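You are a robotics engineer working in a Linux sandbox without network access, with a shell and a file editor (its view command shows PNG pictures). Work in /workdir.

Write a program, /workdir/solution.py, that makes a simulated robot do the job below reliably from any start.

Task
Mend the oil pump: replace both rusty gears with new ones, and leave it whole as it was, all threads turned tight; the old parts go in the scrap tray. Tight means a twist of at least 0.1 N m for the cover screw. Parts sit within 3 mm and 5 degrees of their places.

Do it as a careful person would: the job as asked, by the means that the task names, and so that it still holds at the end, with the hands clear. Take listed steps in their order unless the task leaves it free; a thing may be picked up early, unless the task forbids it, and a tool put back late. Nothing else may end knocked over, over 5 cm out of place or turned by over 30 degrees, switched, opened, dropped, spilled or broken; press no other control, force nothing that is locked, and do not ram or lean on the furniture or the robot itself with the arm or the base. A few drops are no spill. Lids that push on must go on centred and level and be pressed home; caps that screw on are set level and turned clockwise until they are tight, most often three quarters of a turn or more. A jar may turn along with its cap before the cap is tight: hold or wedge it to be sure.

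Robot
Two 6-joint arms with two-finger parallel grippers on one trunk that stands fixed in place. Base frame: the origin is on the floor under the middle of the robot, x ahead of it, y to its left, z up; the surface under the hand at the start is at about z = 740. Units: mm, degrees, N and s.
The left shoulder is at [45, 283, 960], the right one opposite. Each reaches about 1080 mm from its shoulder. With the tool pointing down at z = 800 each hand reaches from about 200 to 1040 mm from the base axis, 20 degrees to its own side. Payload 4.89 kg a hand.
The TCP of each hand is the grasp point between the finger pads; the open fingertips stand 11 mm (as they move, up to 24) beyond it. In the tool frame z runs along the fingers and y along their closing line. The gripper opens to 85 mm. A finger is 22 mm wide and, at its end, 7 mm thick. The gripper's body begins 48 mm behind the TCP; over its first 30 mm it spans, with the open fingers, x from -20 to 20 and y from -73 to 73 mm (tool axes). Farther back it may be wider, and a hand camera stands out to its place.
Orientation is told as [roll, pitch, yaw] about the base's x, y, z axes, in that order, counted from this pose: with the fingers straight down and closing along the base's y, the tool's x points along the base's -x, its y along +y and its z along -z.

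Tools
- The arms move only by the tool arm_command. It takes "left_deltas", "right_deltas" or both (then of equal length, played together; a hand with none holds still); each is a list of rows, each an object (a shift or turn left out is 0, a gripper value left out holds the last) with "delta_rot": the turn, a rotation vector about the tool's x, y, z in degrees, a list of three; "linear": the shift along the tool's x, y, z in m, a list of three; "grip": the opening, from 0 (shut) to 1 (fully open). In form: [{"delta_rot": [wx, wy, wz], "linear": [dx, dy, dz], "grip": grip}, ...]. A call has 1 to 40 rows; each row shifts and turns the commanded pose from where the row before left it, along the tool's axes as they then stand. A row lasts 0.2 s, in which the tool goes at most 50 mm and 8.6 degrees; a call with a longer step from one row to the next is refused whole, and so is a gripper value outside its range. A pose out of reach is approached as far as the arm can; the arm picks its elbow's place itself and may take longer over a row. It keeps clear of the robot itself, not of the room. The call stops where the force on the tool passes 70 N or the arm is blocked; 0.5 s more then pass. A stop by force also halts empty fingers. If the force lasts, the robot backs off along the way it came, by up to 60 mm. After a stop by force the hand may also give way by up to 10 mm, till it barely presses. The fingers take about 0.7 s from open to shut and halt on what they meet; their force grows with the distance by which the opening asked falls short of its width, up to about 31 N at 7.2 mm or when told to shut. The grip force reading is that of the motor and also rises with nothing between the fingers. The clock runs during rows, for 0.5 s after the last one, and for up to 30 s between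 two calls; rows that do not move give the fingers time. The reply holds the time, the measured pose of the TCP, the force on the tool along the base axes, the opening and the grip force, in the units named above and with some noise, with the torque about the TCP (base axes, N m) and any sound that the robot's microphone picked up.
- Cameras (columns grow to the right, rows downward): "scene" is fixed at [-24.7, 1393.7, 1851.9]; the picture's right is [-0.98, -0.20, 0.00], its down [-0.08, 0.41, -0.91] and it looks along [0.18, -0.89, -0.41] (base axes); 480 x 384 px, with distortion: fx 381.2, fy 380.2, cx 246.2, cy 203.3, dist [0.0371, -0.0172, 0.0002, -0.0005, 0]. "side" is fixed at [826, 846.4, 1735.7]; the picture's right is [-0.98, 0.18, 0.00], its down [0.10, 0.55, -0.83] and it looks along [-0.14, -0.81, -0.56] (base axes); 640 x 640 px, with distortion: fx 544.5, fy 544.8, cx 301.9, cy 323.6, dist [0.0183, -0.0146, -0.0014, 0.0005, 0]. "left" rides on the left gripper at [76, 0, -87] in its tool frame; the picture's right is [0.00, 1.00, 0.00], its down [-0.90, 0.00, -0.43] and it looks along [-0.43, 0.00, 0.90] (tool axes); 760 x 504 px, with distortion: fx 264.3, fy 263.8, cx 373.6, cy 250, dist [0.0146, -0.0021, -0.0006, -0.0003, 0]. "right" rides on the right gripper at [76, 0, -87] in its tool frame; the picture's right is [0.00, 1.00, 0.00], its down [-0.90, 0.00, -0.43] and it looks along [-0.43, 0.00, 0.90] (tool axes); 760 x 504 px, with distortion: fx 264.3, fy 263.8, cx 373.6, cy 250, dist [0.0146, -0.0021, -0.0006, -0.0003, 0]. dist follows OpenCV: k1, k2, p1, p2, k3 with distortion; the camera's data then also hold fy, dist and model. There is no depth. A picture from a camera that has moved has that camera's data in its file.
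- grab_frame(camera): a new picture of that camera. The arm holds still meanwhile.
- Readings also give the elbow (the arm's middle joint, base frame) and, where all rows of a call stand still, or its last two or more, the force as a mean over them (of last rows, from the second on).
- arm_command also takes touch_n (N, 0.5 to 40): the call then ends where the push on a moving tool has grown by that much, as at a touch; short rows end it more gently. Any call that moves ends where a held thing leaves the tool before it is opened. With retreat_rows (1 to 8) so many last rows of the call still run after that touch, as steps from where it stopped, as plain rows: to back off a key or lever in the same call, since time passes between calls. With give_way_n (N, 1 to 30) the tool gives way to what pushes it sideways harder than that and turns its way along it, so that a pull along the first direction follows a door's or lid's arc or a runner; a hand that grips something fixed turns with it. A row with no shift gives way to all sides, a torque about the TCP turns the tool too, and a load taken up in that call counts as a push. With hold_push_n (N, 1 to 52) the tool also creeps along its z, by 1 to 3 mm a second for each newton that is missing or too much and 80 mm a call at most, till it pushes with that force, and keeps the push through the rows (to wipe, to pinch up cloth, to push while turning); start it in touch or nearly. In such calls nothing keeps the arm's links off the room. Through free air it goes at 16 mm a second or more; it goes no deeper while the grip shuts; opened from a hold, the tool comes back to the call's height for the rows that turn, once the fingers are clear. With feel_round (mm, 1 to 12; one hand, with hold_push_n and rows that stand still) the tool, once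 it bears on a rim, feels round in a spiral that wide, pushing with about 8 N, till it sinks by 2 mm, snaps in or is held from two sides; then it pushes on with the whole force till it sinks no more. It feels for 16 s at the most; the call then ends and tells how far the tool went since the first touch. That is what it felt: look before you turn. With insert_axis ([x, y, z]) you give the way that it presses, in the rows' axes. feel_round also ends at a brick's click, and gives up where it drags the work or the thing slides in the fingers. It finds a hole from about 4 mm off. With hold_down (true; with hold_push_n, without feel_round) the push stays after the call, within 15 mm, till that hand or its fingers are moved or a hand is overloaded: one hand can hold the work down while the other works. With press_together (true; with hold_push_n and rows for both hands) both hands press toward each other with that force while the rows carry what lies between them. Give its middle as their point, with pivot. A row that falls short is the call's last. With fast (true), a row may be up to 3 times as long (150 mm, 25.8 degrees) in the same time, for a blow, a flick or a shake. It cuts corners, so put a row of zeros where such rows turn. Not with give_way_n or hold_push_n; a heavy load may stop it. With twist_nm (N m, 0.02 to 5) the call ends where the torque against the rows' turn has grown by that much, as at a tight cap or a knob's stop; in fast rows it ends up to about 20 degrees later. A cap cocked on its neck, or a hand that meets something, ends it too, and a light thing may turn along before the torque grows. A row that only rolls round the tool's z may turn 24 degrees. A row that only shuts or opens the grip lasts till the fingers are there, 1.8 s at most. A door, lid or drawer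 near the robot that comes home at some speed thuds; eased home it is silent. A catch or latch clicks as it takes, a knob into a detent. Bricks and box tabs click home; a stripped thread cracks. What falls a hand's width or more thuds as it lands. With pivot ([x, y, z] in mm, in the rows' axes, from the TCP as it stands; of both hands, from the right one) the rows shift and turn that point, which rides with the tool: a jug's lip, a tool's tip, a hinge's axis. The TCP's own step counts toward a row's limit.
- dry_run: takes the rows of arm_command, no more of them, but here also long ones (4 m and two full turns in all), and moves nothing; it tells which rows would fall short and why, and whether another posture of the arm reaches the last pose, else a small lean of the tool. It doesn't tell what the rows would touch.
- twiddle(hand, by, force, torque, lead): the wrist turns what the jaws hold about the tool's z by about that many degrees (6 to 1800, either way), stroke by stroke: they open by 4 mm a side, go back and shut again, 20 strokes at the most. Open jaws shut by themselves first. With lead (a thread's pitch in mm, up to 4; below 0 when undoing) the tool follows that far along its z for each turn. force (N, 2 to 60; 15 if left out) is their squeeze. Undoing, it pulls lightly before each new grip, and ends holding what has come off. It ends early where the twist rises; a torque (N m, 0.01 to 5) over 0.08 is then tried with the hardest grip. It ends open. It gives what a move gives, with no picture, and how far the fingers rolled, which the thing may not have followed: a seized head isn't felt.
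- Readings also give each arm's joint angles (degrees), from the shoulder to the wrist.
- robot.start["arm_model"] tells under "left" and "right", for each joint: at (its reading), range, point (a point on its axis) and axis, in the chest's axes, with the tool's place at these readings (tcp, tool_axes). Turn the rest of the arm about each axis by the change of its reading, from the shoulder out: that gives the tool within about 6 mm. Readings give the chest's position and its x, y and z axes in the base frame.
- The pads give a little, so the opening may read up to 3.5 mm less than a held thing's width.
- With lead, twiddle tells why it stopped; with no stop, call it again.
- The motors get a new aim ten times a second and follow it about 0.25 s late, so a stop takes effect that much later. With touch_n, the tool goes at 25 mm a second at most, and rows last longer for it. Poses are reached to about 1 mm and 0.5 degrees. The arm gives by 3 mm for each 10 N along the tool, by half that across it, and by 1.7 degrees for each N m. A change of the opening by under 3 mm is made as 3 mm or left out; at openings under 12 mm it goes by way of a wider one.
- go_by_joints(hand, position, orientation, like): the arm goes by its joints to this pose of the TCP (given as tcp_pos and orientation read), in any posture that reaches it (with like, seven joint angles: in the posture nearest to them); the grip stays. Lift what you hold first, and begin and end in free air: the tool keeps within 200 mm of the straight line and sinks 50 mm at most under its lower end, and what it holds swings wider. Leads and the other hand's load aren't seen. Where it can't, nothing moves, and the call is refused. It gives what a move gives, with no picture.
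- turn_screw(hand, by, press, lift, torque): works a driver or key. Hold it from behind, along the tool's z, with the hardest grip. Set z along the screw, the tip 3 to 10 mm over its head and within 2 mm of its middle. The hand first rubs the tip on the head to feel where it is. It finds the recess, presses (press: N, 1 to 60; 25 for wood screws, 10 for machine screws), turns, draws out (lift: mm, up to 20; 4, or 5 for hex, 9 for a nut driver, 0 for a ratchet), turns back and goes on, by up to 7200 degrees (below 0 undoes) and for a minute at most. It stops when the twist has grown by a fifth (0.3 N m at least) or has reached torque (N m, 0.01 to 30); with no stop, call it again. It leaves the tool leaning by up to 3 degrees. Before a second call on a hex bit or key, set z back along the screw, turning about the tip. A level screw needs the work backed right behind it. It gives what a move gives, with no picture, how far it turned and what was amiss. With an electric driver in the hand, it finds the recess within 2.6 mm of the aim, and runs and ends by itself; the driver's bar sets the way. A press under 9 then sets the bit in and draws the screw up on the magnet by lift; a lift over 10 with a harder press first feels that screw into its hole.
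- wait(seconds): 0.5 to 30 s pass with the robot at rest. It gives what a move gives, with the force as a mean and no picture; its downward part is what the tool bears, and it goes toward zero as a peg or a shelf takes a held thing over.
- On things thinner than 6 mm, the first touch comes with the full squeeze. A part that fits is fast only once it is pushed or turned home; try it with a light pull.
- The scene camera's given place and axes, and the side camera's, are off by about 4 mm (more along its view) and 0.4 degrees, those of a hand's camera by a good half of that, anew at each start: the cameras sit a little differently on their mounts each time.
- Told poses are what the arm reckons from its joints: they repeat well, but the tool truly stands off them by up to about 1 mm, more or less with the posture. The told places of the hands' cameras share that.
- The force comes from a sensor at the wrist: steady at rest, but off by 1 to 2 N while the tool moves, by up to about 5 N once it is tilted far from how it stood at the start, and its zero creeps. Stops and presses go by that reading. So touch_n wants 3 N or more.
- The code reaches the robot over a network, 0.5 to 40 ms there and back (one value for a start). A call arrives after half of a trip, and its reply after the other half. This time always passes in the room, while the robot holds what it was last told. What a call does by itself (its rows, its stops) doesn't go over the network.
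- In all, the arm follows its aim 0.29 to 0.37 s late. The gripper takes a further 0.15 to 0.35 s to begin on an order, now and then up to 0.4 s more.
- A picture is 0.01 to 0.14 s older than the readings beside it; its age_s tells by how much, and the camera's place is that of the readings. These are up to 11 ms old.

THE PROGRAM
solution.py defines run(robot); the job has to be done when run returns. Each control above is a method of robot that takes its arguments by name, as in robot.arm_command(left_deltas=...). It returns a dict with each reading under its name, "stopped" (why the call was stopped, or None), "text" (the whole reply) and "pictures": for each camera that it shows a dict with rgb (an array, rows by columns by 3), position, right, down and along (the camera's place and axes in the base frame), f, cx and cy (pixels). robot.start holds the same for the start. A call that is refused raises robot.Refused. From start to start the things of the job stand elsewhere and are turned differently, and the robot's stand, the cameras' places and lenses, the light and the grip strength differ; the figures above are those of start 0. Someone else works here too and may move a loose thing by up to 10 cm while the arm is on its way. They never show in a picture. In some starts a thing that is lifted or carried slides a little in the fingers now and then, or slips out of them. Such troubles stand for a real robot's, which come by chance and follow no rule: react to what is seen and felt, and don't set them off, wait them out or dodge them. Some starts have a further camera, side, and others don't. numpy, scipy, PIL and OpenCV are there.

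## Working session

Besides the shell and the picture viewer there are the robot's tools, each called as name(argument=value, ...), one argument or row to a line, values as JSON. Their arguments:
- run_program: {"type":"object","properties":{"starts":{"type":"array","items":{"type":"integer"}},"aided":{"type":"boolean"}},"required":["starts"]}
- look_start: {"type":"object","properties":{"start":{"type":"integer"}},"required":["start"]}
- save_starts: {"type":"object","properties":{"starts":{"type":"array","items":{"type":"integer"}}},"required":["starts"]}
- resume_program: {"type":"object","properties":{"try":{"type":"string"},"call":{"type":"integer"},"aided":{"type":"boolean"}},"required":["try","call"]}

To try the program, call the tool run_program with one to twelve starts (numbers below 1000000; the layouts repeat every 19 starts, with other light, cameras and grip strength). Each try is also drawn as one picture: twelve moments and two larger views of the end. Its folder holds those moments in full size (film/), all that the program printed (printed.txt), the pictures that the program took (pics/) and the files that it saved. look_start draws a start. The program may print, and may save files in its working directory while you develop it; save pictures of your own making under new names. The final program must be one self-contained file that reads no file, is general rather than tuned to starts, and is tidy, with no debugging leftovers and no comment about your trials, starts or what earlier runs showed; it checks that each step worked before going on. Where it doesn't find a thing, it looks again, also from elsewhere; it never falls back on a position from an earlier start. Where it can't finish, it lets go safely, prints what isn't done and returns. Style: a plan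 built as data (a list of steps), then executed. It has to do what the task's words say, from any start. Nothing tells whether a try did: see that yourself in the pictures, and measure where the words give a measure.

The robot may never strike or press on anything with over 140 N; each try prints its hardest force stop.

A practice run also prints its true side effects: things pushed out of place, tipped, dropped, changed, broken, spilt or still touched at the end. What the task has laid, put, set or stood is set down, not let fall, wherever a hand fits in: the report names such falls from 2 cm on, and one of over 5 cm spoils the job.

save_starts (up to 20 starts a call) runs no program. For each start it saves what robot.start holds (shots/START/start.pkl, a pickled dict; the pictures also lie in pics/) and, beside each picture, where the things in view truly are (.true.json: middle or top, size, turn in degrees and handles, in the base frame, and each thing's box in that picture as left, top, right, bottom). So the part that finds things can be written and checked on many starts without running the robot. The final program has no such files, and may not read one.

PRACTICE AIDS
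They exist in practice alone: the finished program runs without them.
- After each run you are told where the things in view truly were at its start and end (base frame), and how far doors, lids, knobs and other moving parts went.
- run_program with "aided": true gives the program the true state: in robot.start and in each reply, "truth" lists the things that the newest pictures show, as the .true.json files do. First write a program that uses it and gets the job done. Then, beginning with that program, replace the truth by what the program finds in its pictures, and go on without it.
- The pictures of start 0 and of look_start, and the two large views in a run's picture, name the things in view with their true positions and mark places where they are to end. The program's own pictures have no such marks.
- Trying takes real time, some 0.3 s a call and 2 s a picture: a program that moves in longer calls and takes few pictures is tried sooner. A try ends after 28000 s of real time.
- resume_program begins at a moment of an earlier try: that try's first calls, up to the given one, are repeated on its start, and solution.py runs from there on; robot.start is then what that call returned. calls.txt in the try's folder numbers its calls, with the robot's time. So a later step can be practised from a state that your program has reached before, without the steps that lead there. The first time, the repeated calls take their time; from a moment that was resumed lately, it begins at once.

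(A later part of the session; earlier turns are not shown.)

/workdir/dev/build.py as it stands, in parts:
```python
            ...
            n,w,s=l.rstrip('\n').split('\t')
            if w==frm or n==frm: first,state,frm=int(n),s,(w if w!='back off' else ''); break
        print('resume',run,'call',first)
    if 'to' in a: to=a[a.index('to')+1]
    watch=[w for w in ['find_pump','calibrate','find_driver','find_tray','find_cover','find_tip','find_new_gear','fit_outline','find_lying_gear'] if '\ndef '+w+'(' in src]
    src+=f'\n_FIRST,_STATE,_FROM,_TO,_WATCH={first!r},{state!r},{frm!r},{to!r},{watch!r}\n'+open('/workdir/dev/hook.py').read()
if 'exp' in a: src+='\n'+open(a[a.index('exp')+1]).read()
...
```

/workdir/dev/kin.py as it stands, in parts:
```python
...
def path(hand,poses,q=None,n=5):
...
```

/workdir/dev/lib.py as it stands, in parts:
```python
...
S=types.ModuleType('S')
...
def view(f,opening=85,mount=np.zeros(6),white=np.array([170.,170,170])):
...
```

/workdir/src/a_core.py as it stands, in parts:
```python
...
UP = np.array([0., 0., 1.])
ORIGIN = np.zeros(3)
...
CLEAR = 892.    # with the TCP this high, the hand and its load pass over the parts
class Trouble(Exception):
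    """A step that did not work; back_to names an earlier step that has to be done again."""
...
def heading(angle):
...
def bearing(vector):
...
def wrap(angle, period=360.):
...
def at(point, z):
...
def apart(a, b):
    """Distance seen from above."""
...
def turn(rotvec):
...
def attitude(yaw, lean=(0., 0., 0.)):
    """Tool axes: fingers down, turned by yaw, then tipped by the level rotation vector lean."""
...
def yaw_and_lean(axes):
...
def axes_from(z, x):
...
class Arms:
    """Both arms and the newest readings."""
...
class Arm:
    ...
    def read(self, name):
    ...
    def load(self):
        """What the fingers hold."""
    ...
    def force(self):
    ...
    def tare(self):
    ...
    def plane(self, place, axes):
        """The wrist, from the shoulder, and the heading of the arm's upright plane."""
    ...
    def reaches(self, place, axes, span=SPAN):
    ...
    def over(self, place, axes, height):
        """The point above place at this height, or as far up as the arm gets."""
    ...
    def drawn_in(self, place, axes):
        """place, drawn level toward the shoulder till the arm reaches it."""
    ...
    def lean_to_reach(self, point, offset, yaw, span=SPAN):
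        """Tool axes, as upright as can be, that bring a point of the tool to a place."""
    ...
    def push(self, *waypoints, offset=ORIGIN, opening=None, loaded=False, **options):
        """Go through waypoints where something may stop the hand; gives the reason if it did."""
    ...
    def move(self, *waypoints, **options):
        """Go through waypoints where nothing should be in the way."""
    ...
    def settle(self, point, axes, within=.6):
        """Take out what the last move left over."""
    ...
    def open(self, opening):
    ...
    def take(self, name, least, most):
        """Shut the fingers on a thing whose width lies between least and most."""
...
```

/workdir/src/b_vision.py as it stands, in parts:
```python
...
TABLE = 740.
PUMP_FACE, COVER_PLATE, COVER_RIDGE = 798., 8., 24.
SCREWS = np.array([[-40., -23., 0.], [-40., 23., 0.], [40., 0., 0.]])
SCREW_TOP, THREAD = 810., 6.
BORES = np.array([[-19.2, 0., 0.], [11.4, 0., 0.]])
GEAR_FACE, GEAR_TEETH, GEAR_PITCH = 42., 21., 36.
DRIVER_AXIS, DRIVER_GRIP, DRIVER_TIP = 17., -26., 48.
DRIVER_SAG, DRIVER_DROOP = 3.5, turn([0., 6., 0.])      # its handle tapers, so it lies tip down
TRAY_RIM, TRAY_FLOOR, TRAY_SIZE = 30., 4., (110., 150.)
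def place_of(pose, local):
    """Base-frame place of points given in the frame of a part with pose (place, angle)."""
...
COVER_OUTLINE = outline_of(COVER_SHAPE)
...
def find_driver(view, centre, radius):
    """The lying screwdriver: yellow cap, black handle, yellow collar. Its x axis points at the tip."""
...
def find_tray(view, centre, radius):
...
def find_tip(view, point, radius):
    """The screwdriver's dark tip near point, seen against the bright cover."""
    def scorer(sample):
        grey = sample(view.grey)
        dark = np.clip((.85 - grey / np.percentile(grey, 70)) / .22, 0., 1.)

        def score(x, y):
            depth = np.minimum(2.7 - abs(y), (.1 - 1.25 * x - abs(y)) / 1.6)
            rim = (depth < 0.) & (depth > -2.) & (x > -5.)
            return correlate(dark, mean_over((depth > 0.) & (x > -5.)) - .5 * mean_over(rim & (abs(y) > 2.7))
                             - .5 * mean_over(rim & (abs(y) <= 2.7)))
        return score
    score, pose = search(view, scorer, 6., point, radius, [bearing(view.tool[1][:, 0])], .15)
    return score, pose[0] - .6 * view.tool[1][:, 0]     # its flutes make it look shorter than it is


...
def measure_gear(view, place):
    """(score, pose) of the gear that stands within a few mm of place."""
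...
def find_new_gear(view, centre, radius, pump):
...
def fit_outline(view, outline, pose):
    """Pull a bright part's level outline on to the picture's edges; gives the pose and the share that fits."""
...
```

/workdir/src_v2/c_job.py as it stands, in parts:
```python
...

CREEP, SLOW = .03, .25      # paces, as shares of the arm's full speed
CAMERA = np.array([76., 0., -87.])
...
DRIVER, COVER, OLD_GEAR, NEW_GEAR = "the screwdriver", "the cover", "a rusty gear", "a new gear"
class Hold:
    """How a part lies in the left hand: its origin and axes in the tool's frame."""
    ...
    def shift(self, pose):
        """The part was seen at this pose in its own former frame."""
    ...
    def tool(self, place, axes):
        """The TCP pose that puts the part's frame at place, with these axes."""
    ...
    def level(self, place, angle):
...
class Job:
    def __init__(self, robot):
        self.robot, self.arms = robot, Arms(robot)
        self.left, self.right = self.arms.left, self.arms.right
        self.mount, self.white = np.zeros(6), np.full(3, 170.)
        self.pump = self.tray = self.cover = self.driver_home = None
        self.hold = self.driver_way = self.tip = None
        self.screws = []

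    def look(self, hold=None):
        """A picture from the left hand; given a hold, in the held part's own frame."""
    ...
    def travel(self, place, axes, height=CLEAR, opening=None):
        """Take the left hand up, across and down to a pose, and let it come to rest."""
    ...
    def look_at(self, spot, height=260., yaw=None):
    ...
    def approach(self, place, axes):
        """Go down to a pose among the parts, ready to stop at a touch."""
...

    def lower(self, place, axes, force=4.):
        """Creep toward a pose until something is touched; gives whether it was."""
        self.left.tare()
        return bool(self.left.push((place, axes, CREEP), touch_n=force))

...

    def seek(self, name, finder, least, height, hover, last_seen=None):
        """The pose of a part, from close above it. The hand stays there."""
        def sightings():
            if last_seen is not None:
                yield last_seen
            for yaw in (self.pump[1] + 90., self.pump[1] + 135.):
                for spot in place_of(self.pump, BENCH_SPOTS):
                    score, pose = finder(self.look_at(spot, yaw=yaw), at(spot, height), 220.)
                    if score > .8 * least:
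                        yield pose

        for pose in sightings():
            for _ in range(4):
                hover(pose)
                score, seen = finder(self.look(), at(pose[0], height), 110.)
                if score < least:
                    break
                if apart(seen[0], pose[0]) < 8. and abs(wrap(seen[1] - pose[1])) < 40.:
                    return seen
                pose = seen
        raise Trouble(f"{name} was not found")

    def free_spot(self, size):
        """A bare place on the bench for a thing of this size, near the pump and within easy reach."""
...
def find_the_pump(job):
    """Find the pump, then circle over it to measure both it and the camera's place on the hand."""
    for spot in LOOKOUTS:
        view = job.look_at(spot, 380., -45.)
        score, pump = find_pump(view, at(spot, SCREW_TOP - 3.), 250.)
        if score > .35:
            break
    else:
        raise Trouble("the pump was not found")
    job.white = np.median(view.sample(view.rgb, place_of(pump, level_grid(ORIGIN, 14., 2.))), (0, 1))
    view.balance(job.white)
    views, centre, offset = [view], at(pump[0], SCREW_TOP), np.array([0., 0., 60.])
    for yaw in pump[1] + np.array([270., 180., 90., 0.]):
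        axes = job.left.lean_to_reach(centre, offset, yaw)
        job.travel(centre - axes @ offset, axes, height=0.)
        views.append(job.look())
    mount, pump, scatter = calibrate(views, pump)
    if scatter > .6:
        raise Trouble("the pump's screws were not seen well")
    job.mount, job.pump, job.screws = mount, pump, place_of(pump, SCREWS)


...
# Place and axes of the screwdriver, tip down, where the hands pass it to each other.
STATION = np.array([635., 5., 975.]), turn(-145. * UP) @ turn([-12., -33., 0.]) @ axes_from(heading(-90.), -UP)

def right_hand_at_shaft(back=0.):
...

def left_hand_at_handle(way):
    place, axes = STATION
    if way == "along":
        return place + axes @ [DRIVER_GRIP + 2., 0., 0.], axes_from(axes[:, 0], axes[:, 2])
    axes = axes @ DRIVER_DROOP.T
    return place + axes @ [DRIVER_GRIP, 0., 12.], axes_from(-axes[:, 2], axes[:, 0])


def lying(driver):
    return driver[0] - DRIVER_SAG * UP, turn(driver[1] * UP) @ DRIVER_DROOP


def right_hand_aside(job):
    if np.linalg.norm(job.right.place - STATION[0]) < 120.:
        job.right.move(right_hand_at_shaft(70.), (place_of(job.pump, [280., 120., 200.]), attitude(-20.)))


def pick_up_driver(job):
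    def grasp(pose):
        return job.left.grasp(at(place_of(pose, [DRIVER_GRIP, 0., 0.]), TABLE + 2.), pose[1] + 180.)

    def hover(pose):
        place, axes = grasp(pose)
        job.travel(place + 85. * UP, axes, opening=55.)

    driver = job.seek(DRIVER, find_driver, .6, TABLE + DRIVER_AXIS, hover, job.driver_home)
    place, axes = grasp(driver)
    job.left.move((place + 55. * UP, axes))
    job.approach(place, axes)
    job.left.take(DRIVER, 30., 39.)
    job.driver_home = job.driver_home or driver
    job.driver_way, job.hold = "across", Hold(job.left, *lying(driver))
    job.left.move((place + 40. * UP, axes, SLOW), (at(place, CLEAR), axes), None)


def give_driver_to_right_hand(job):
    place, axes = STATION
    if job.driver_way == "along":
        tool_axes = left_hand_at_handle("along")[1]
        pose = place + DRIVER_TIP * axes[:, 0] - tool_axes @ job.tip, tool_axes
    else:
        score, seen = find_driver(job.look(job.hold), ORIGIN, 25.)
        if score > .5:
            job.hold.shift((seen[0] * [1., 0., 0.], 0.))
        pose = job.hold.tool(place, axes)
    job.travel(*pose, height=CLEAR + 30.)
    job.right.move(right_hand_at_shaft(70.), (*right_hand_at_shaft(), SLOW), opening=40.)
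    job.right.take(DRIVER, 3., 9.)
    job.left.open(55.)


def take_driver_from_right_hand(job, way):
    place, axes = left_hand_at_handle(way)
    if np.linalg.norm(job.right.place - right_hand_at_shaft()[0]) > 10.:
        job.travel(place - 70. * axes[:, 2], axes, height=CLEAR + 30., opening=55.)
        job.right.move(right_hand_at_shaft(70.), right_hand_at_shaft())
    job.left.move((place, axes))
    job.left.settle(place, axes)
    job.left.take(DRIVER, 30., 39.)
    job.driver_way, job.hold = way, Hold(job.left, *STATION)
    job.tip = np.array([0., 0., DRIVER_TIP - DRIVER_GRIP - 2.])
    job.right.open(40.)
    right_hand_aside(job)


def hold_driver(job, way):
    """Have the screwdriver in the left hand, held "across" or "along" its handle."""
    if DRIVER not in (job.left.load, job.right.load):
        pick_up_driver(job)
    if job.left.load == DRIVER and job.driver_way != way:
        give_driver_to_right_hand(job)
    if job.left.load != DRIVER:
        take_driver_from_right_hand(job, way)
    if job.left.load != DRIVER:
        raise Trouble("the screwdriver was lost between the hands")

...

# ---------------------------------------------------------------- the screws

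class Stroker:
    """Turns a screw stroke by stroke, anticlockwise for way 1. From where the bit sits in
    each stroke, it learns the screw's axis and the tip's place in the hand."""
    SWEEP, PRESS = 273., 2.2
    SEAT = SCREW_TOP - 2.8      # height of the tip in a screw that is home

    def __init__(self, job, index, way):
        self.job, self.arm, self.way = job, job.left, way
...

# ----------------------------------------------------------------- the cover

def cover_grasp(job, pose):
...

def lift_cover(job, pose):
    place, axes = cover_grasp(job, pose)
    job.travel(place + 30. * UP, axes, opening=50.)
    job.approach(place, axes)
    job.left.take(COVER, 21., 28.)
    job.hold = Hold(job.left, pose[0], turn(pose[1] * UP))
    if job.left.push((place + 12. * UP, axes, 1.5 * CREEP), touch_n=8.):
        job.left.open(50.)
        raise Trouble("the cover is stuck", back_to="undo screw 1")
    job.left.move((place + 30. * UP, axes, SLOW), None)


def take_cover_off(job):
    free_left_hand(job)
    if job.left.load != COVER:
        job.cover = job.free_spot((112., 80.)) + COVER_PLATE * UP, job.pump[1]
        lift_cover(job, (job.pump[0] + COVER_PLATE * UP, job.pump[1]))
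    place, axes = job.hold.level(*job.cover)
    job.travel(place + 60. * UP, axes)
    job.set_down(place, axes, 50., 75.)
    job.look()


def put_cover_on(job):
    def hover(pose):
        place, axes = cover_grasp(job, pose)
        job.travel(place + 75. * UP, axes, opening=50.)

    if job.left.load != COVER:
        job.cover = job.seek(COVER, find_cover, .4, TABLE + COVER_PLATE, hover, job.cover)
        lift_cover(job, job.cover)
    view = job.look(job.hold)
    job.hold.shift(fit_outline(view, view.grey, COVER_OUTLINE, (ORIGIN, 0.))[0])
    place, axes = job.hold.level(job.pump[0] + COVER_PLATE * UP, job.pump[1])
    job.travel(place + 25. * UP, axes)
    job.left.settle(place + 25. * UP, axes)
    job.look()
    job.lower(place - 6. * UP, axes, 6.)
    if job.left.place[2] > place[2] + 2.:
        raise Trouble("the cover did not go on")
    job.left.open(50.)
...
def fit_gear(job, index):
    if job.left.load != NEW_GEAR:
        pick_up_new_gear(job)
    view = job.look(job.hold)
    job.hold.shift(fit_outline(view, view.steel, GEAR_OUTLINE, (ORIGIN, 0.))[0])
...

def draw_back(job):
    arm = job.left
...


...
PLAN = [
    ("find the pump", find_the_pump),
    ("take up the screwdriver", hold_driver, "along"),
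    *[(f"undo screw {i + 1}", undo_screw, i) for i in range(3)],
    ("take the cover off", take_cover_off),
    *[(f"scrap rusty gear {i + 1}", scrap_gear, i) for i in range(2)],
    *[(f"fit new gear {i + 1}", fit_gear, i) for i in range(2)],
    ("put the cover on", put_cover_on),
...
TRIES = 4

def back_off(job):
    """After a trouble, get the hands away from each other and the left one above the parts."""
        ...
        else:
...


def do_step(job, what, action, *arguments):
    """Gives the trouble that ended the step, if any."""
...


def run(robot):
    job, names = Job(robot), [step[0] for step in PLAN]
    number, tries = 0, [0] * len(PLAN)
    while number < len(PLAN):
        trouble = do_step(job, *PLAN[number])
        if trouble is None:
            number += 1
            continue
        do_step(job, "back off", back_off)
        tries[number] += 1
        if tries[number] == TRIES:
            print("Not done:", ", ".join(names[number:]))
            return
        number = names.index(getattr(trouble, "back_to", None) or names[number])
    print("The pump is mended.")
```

```bash
cd /workdir && python3 - <<'E'
s=open('src/b_vision.py').read()
s=s.replace("    return score, pose[0] - .6 * view.tool[1][:, 0]     # its flutes make it look shorter than it is\n","    return score, pose[0]\n")
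s=s.replace("(.1 - 1.25 * x - abs(y)) / 1.6","(.85 - 1.25 * x - abs(y)) / 1.6")
s=s.replace("SCREW_TOP, THREAD = 810., 6.\n","SCREW_TOP, THREAD = 810., 6.\nSEATED, FREE = 807.2, 812.9       # heights of the screwdriver's tip in a screw that is home, and in a free one\n")
open('src/b_vision.py','w').write(s)

s=open('src/c_job.py').read()
def sub(a,b,new):
    global s
    i=s.index(a); j=s.index(b,i); s=s[:i]+new+s[j:]

s=s.replace("CREEP, SLOW = .03, .25 ","CREEP, SLOW = .035, .3 ")
s=s.replace("self.pump = self.tray = self.cover = self.driver_home = None\n        self.hold = self.driver_way = self.tip = None\n        self.screws = []",
"self.pump = self.screws = self.tray = self.cover = self.driver_home = None\n        self.hold = self.driver_way = self.tip = self.came_from = None\n        self.teeth = 0.")

sub("    def lower(self","    def seek(",'''    def lower(self, place, axes, force=4., pace=CREEP):
        """Creep toward a pose until something is touched; gives whether it was."""
        self.left.tare()
        return bool(self.left.push((place, axes, pace), touch_n=force))

    def feel_for_hole(self, poses, clear, deep, force):
        """Lower the load gently toward one pose after another, from clear above it, till it comes
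        within deep of one. Gives that pose, or else the one that it came nearest to."""
        gaps = []
        for place, axes in poses:
            self.left.move((at(self.left.place, place[2] + clear), self.left.axes, SLOW), (place + clear * UP, axes), None)
            self.lower(place + (deep - 2.) * UP, axes, force, CREEP / 2)
            gaps.append(self.left.place[2] - place[2])
            if gaps[-1] < deep:
                return place, axes
        place, axes = poses[np.argmin(gaps)]
        self.left.move((at(self.left.place, place[2] + clear), self.left.axes, SLOW), (place + clear * UP, axes), None)
        return place, axes

    def set_down(self, place, axes, rise=85.):
        """Lower the load till it rests on what is under this pose, let go and rise."""
        self.approach(place + 15. * UP, axes)
        if not self.lower(place - 10. * UP, axes):
            raise Trouble(f"{self.left.load} found nothing to rest on")
        self.left.open(self.left.width + 24.)
        self.left.move((self.left.over(place, axes, place[2] + rise), axes, 2 * SLOW), None)

    def put_back(self):
        """Set the load down where it was taken up."""
        place, axes = self.came_from
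        self.travel(place + 45. * UP, axes)
        self.set_down(place, axes)

''')
s=s.replace("job.mount, job.pump, job.screws = mount, pump, place_of(pump, SCREWS)","job.mount, job.pump, job.screws = mount, pump, place_of((at(pump[0], SEATED), pump[1]), SCREWS)")
s=s.replace("STATION = np.array([635., 5., 975.])","STATION = np.array([627., 3., 963.])")
sub("def left_hand_at_handle","def lying(",'''def left_hand_at_handle(way, back=0., roll=0.):
    place, axes = STATION
    if way == "along":
        return place + axes @ [DRIVER_GRIP + 4. - back, 0., 0.], axes_from(axes[:, 0], axes[:, 2]) @ turn(roll * UP)
    axes = axes @ DRIVER_DROOP.T
    return place + axes @ [DRIVER_GRIP, 0., 12. + back], axes_from(-axes[:, 2], axes[:, 0])


''')
sub("def right_hand_aside","def pick_up_driver",'''def part_hands(job):
    """Leave the screwdriver to the left hand if it has it, else to the right one, and make room."""
    left, right = job.left, job.right
    if np.linalg.norm(right.place - STATION[0]) > 120.:
        return
    if left.load == DRIVER:
        right.open(40.)
    elif np.linalg.norm(left.place - STATION[0]) < 60.:
        left.open(80.)
        left.push((left.drawn_in(left.point([0., 0., -58.]), left.axes), left.axes))
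    right.move(right_hand_at_shaft(70.), (place_of(job.pump, [280., 120., 200.]), attitude(-20.)))


''')
s=s.replace("find_driver, .6, TABLE","find_driver, .55, TABLE")
s=s.replace('''    job.driver_way, job.hold = "across", Hold(job.left, *lying(driver))''','''    job.driver_way, job.hold, job.came_from = "across", Hold(job.left, *lying(driver)), (place, axes)''')
sub("def give_driver_to_right_hand","# ---------------------------------------------------------------- the screws",'''def give_driver_to_right_hand(job):
    place, axes = STATION
    if job.driver_way == "along":
        tool_axes = left_hand_at_handle("along")[1]
        job.travel(place + DRIVER_TIP * axes[:, 0] - tool_axes @ job.tip, tool_axes, height=CLEAR + 30.)
    else:
        job.travel(*job.hold.tool(place, axes), height=CLEAR + 30.)
    job.right.move(right_hand_at_shaft(70.), (*right_hand_at_shaft(), SLOW), opening=40.)
    job.right.take(DRIVER, 3., 9.)
    job.left.open(55.)


def take_driver_from_right_hand(job, way):
    def grip(roll):
        job.left.open(55.)
        place, axes = left_hand_at_handle(way, roll=roll)
        job.left.move((place, axes), None)
        job.left.settle(place, axes)
        job.left.take(DRIVER, 30., 39.)
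        return job.left.width

    if np.linalg.norm(job.right.place - right_hand_at_shaft()[0]) > 10.:
        job.travel(*left_hand_at_handle(way, back=58.), height=CLEAR + 30., opening=80.)
        job.right.move(right_hand_at_shaft(70.), right_hand_at_shaft())
    # The handle has three lobes: from behind, it only sits firmly where it is narrowest.
    widths = {}
    for roll in (0., 30., 15., -15.):
        widths[roll] = grip(roll)
        if way == "across" or widths[roll] < 34.1:
            break
    else:
        grip(min(widths, key=widths.get))
    job.driver_way, job.hold = way, Hold(job.left, *STATION)
    job.tip = np.array([0., 0., DRIVER_TIP - DRIVER_GRIP - 4.])
    part_hands(job)


def hold_driver(job, way):
    """Have the screwdriver in the left hand, held "across" or "along" its handle."""
    if DRIVER not in (job.left.load, job.right.load):
        pick_up_driver(job)
    if job.left.load == DRIVER and job.driver_way != way:
        give_driver_to_right_hand(job)
    if job.left.load != DRIVER:
        take_driver_from_right_hand(job, way)
    if job.left.load != DRIVER:
        raise Trouble("the screwdriver was lost between the hands")


def free_left_hand(job):
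    if job.left.load == DRIVER:
        give_driver_to_right_hand(job)
        part_hands(job)


def put_driver_back(job):
    hold_driver(job, "across")
    place, axes = job.hold.tool(*lying(job.driver_home))
    job.travel(place + 60. * UP, axes, height=CLEAR + 30.)
    job.set_down(place, axes)
    score, seen = find_driver(job.look(), job.driver_home[0], 30.)
    if score < .5 or abs(wrap(seen[1] - job.driver_home[1])) > 20.:
        raise Trouble("the screwdriver does not lie in its place")


''')
sub("class Stroker","# ----------------------------------------------------------------- the cover",'''def ring(radius, count):
    """The middle, then points round it."""
    return [ORIGIN] + [radius * heading(angle) for angle in np.arange(count) * 360. / count]


class Stroker:
    """Turns a screw stroke by stroke. From where the bit sits in each stroke, it learns
    the screw's axis and the tip's place in the hand."""
    OUT, IN = 1., -1.
    SWEEP, PRESS = 273., 2.2

    def __init__(self, job, index, way):
        self.job, self.arm, self.index, self.way = job, job.left, index, way
        self.screw, self.tip, self.doubt = job.screws[index].copy(), job.tip, np.eye(4)
        axes = self.arm.lean_to_reach(at(self.screw, SCREW_TOP + 15.), self.tip, 0.)
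        self.lean = yaw_and_lean(axes)[1]
        self.middle = self.arm.plane(self.screw - axes @ self.tip, axes)[1]
        self.height, self.heights, self.strokes = self.screw[2], [], 0

    @property
    def yaw(self):
        return wrap(yaw_and_lean(self.arm.axes)[0] - self.middle)

    def advance(self, strokes):
        """How far the last strokes have moved the screw."""
        return abs(self.heights[-1] - self.heights[-1 - strokes]) if len(self.heights) > strokes else np.inf

    def reverse(self):
        self.way, self.heights = -self.way, []

    def pose(self, height, yaw, pace=1.):
        return at(self.screw, height), attitude(self.middle + yaw, self.lean), pace

    def feel(self):
        axes = self.arm.axes
        seen = (self.arm.place + axes[:, 2] * self.tip[2] + .1 * self.arm.force)[:2]
        model = np.hstack([np.eye(2), -axes[:2, :2]])
        self.doubt += .01 * np.eye(4)
        gain = self.doubt @ model.T @ np.linalg.inv(model @ self.doubt @ model.T + .16 * np.eye(2))
        change = gain @ (seen - model @ np.r_[self.screw[:2], self.tip[:2]])
        self.doubt -= gain @ model @ self.doubt
        self.screw[:2] += change[:2]
        self.tip[:2] += change[2:]
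        self.height = self.arm.point(self.tip)[2]

    def follow(self, *waypoints):
        """Gives whether the screw resisted."""
        limit = .6 if self.way == self.OUT else .25
        stopped = self.arm.push(*waypoints, offset=self.tip, loaded=True, twist_nm=limit)
        self.feel()
        return bool(stopped) or -self.way * self.arm.twist > .8 * limit

    def come(self):
        """Set the tip in the screw's recess."""
        point, axes, _ = self.pose(self.height, -self.way * self.SWEEP / 2)
        place = point - axes @ self.tip
        self.job.travel(at(place, place[2] + FREE + 9. - self.height), axes, height=CLEAR + 20.)
        place, axes = self.job.feel_for_hole([(place + aside, axes) for aside in ring(1.3, 6)], 6., 2.1, 3.)
        if not self.job.lower(at(place, place[2] + SEATED - 3. - self.height), axes, 3.):
            raise Trouble("the screwdriver's tip missed the screw")
        self.feel()

    def stroke(self):
        """Lift, turn back, press and turn; gives whether the screw resisted."""
        way, above, pressed = self.way, self.height + 6., self.height - self.PRESS
        first, pace = -way * self.SWEEP / 2, .4 if way == self.IN and self.height < SEATED + 1.8 else 1.
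        self.strokes += 1
        if self.strokes > 18:
            raise Trouble("the screw turns without end")
        if self.follow(self.pose(above, self.yaw), None, self.pose(above, first), self.pose(self.height + 1., first),
                       self.pose(pressed, first, .1), self.pose(pressed, first + way * 47., pace)):
            return True
        pressed = self.height - self.PRESS
        if self.follow(self.pose(pressed, first + way * 54.), self.pose(pressed + way * .6, -first, pace)):
            return True
        self.heights.append(self.height)
        if 1.8 < self.advance(1) < np.inf or not SEATED - 1.5 < self.height < FREE + 1.8:
            raise Trouble("the screwdriver does not sit in the screw")
        self.job.screws[self.index] = at(self.screw, self.height)
        return False

    def is_tight(self):
        """Turn on by small steps; whether the screw then stands a twist well over what is asked."""
        for _ in range(6):
            if self.arm.twist > .25:
                break
            self.follow(self.pose(self.height - self.PRESS, self.yaw - 6.))
        return self.arm.twist > .25

    def leave(self):
        yaw = self.yaw + 3. * (self.way == self.IN)
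        self.arm.move(self.pose(self.height, yaw), None, self.pose(self.height + 8., yaw, SLOW),
                      offset=self.tip, loaded=True)


def measure_tip(job):
    """Touch the cover's ridge with the tip for its length, and look at it there."""
    ridge = at(job.pump[0], PUMP_FACE + COVER_RIDGE)
    axes = job.left.lean_to_reach(ridge + 20. * UP, job.tip, job.pump[1] + 90.)
    job.travel(ridge + 14. * UP - axes @ job.tip, axes, height=CLEAR + 20.)
    if job.lower(ridge - 15. * UP - axes @ job.tip, axes, 3.):
        job.tip[2] += (job.left.point(job.tip)[2] - ridge[2]) / -job.left.axes[2, 2]
        job.left.move((ridge + 3. * UP, axes), None, offset=job.tip)
        score, point = find_tip(job.look(), job.left.point(job.tip), 12.)
        if score > .4:
            job.tip = job.left.axes.T @ (point - job.left.place)
            if np.linalg.norm(job.tip[:2]) < 5. and 60. < job.tip[2] < 79.:
                return
    raise Trouble("the screwdriver does not sit straight in the hand")


def set_driver_on_screw(job, index, way):
    hold_driver(job, "along")
    measure_tip(job)
    stroker = Stroker(job, index, way)
    stroker.come()
    return stroker


def undo_screw(job, index):
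    stroker = set_driver_on_screw(job, index, Stroker.OUT)
    while stroker.advance(1) > .35 or stroker.height < FREE - .8:
        if stroker.stroke():        # it binds: a little way in again frees it
            stroker.reverse()
            stroker.stroke()
            stroker.reverse()
        if stroker.advance(3) < .75:
            raise Trouble("the screw does not come out")
    stroker.leave()


def start_screw(job, index):
    stroker = set_driver_on_screw(job, index, Stroker.IN)
    while stroker.height > FREE - 1.6 and not stroker.stroke():
        if stroker.advance(3) < .75:
            raise Trouble("the screw does not take its thread")
    stroker.leave()


def tighten_screw(job, index):
    stroker = set_driver_on_screw(job, index, Stroker.IN)
    while not (stroker.stroke() and stroker.is_tight()):
        if stroker.advance(3) < .75:
            raise Trouble("the screw does not go in")
    stroker.leave()
    if abs(stroker.height - SEATED) > 1.5:
        raise Trouble("the screw is not home")


''')
sub("def lift_cover","def draw_back",'''def lift_cover(job, pose):
    place, axes = cover_grasp(job, pose)
    job.travel(place + 30. * UP, axes, opening=50.)
    job.approach(place, axes)
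    job.left.take(COVER, 21., 28.)
    job.hold, job.came_from = Hold(job.left, pose[0], turn(pose[1] * UP)), (place, axes)
    if job.left.push((place + 12. * UP, axes, 1.5 * CREEP), touch_n=8.):
        job.left.open(50.)
        raise Trouble("the cover is stuck", back_to="undo screw 1")
    job.left.move((place + 30. * UP, axes, SLOW), None)


def find_the_cover(job):
    def hover(pose):
        place, axes = cover_grasp(job, pose)
        job.travel(place + 75. * UP, axes, opening=50.)

    job.cover = job.seek(COVER, find_cover, .4, TABLE + COVER_PLATE, hover, job.cover)


def take_cover_off(job):
    free_left_hand(job)
    if job.left.load != COVER:
        job.cover = job.free_spot((112., 80.)) + COVER_PLATE * UP, job.pump[1]
        lift_cover(job, (job.pump[0] + COVER_PLATE * UP, job.pump[1]))
    place, axes = job.hold.level(*job.cover)
    job.travel(place + 60. * UP, axes)
    job.set_down(place, axes)
    find_the_cover(job)


def put_cover_on(job):
    find_the_cover(job)
    lift_cover(job, job.cover)
    seat = job.pump[0] + COVER_PLATE * UP
    place, axes = job.hold.level(seat, job.pump[1])
    job.travel(place + 32. * UP, axes)
    job.hold.shift(fit_outline(job.look(job.hold), COVER_OUTLINE, (ORIGIN, 0.))[0])
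    poses = [job.hold.level(seat + aside, job.pump[1]) for aside in ring(1.2, 6)]
    place, axes = job.feel_for_hole(poses, 27., 8., 4.)
    job.lower(place - 6. * UP, axes, 8.)
    if job.left.place[2] > place[2] + 6.:
        job.put_back()
        raise Trouble("the cover did not go on")
    job.left.open(50.)
    job.left.move((place + 45. * UP, axes), None)
    job.screws[:, 2] = FREE
    job.look()


# ----------------------------------------------------------------- the gears

def find_the_tray(job, hover=None):
    def finder(view, centre, radius):
        score, (place, angle) = find_tray(view, centre, radius)
        return score, (place, job.pump[1] + wrap(angle - job.pump[1], 180.))

    job.tray = job.seek("the scrap tray", finder, .5, TABLE + TRAY_RIM,
                        hover or (lambda tray: job.look_at(tray[0], 300.)), job.tray)


def scrap_gear(job, index):
    def laid(tray):
        foot = at(place_of(tray, [22., 31. if index else -31., 0.]), TABLE + TRAY_FLOOR + 3.)
        return job.hold.tool(foot, turn(tray[1] * UP) @ turn([0., -30., 0.]))

    def hover(tray):
        place, axes = laid(tray)
        job.travel(place + 60. * UP, axes)

    if job.left.load != OLD_GEAR:
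        face = place_of(job.pump, BORES[index])
        place, axes = job.left.grasp(face + 1.5 * UP, job.pump[1] + 180.)
        job.travel(place + 35. * UP, axes, opening=26.)
        job.look()
        job.approach(place, axes)
        job.left.take(OLD_GEAR, 9., 14.)
        job.hold, job.came_from = Hold(job.left, face - GEAR_FACE * UP, turn(job.pump[1] * UP)), (place, axes)
        job.left.move((place + 25. * UP, axes, .1), (at(place, CLEAR), axes), None)
    find_the_tray(job, hover)
    job.set_down(*laid(job.tray))
    job.look()


def pick_up_new_gear(job):
    def grasp(pose):
        return job.left.grasp(pose[0] + 1.5 * UP, bearing(pose[0] - job.left.shoulder) + 212., 30.)

    def hover(pose):
        place, axes = grasp(pose)
        job.travel(place + 50. * UP, axes, opening=40.)

    gear = job.seek(NEW_GEAR, lambda *where: find_new_gear(*where, job.pump), .5, TABLE + GEAR_FACE, hover)
    place, axes = grasp(gear)
    job.approach(place, axes)
    job.left.take(NEW_GEAR, 9., 14.)
    job.hold, job.came_from = Hold(job.left, gear[0], turn(gear[1] * UP)), (place, axes)
    job.left.move((place + 50. * UP, axes, SLOW), None)


def fit_gear(job, index):
    """The second gear goes in with a gap facing the first one's tooth."""
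    pick_up_new_gear(job)
    face = place_of(job.pump, BORES[index])
    angle = job.pump[1] + index * (GEAR_PITCH / 2 - job.teeth)
    angle += GEAR_PITCH * np.round((job.pump[1] - 10. - bearing(-job.hold.axes[0]) - angle) / GEAR_PITCH)
    poses = [job.hold.level(face + aside, angle) for aside in ring(1.3, 6)]
    poses[1:1] = [job.hold.level(face, angle + twist) for twist in (5., -5.) if index]
    job.travel(poses[0][0] + 50. * UP, poses[0][1])
    job.approach(poses[0][0] + 31. * UP, poses[0][1])
    place, axes = job.feel_for_hole(poses, GEAR_TEETH + 6., GEAR_TEETH - 4., 4.)
    job.lower(place - 6. * UP, axes, 10.)
    if job.left.place[2] > place[2] + 9.:
        job.put_back()
        raise Trouble("the gear did not go in")
    job.left.open(26.)
    job.left.move((place + 50. * UP, axes), None)
    score, seen = measure_gear(job.look(), face)
    if score < .4 or apart(seen[0], face) > 2.:
        raise Trouble("the gear does not sit in its bore")
    job.teeth = seen[1] - job.pump[1]


''')
s=s.replace('''    ("take the cover off", take_cover_off),
''','''    ("take the cover off", take_cover_off),
    ("find the scrap tray", find_the_tray),
''')
sub("def back_off","def do_step",'''def raise_left_hand(job):
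    arm = job.left
    arm.push((arm.over(arm.place, arm.axes, CLEAR + 20.), arm.axes, SLOW), None, loaded=True)
    job.look()


def loosen_hold(job):
    """Have the screwdriver gripped afresh for the next try."""
    if job.left.load == DRIVER and job.driver_way == "across":
        job.put_back()
    free_left_hand(job)


def put_things_down(job):
    if DRIVER in (job.left.load, job.right.load) and job.left.load in (DRIVER, None):
        put_driver_back(job)
    elif job.left.load:
        job.put_back()


AFTER_TROUBLE = [
    ("part the hands", part_hands),
    ("raise the left hand", raise_left_hand),
    ("loosen the hold on the screwdriver", loosen_hold),
]
GIVING_UP = [
    ("put the load down", put_things_down),
    ("put the screwdriver down", put_things_down),
    ("draw the hands back", draw_back),
]


''')
i=s.index("def run(")
s=s[:i]+'''def run(robot):
    job, names = Job(robot), [step[0] for step in PLAN]
    number, tries = 0, [0] * len(PLAN)
    while number < len(PLAN):
        trouble = do_step(job, *PLAN[number])
        if trouble is None:
            number += 1
            continue
        tries[number] += 1
        for step in AFTER_TROUBLE + (GIVING_UP if tries[number] == TRIES else []):
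            do_step(job, *step)
        if tries[number] == TRIES:
            print("Not done:", ", ".join(names[number:]))
            return
        number = names.index(getattr(trouble, "back_to", None) or names[number])
    print("The pump is mended.")
'''
open('src/c_job.py','w').write(s)
h=open('dev/build.py').read().replace("'find_new_gear','fit_outline'","'measure_gear','fit_outline'").replace("(w if w!='back off' else '')","w")
open('dev/build.py','w').write(h)
E
python3 dev/build.py; cat > /tmp/t.py <<'E'
import sys; sys.path.insert(0,'/workdir/dev')
from lib import *
class R: start=pickle.load(open(sorted(glob.glob('/workdir/shots/*/start.pkl'))[0],'rb'))
A=S.Arms(R)
def span(arm,p,ax):
    for s in range(600,900):
        if arm.reaches(p,ax,s): return s
for way in('along','across'):
    for b in (0,58):
        for roll in (0,30,-15): print(way,b,roll,span(A.left,*S.left_hand_at_handle(way,b,roll)),end=' | ')
    print()
print([span(A.right,*S.right_hand_at_shaft(b)) for b in (0,70)])
E
python3 /tmp/t.py
```

```text
UNDEFINED i in top
unused reach in calibrate
unused heads in misses
never used THREAD
along 0 0 760 | along 0 30 760 | along 0 -15 760 | along 58 0 802 | along 58 30 802 | along 58 -15 802 | 
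across 0 0 600 | across 0 30 600 | across 0 -15 600 | across 58 0 600 | across 58 30 600 | across 58 -15 600 | 
[600, 600]
```

```bash
cd /workdir && python3 - <<'E'
s=open('src/c_job.py').read()
def rep(a,b):
    global s
    assert a in s,a
    s=s.replace(a,b)
rep('''        self.height, self.heights, self.strokes = self.screw[2], [], 0
''','''        self.height, self.heights, self.strokes = self.screw[2], [], 0
        job.screws[index, 2] = SEATED       # till this work is done, it may stand as low as that
''')
rep('''        place = point - axes @ self.tip
        self.job.travel(at(place, place[2] + FREE + 9. - self.height), axes, height=CLEAR + 20.)
        place, axes = self.job.feel_for_hole([(place + aside, axes) for aside in ring(1.3, 6)], 6., 2.1, 3.)
        if not self.job.lower(at(place, place[2] + SEATED - 3. - self.height), axes, 3.):
''','''        place, clear = point - axes @ self.tip, FREE + 6. - self.height
        self.job.travel(place + clear * UP, axes, height=CLEAR + 20.)
        place, axes = self.job.feel_for_hole([(place + aside, axes) for aside in ring(1.3, 6)], clear, 2.1, 3.)
        if self.arm.force[2] < 1.5 and not self.job.lower(place + (SEATED - 3. - self.height) * UP, axes, 3.):
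''')
rep('''        self.job.screws[self.index] = at(self.screw, self.height)
        return False
''','''        return False
''')
rep('''                      offset=self.tip, loaded=True)


def measure_tip''','''                      offset=self.tip, loaded=True)
        self.job.screws[self.index] = at(self.screw, self.height)


def measure_tip''')
rep('''job.driver_way, job.hold, job.came_from = "across", Hold(job.left, *lying(driver)), (place, axes)''','''job.driver_way, job.hold = "across", Hold(job.left, *lying(driver))''')
rep('''    if job.left.load == DRIVER and job.driver_way == "across":
        job.put_back()
    free_left_hand(job)
''','''    if job.left.load == DRIVER and job.driver_way == "across":
        put_driver_back(job)
    free_left_hand(job)
''')
rep('''loosen_hold),
]''','''loosen_hold),
    ("part the hands", part_hands),
]''')
rep('''    find_the_cover(job)
    lift_cover(job, job.cover)
    seat''','''    if job.left.load != COVER:
        find_the_cover(job)
        lift_cover(job, job.cover)
    seat''')
rep('''    pick_up_new_gear(job)
    face =''','''    if job.left.load != NEW_GEAR:
        pick_up_new_gear(job)
    face =''')
open('src/c_job.py','w').write(s)
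s=open('src/b_vision.py').read()
rep("SCREW_TOP, THREAD = 810., 6.","SCREW_TOP = 810.")
open('src/b_vision.py','w').write(s)
E
python3 dev/build.py
```

```text
UNDEFINED i in top
unused reach in calibrate
unused heads in misses
```

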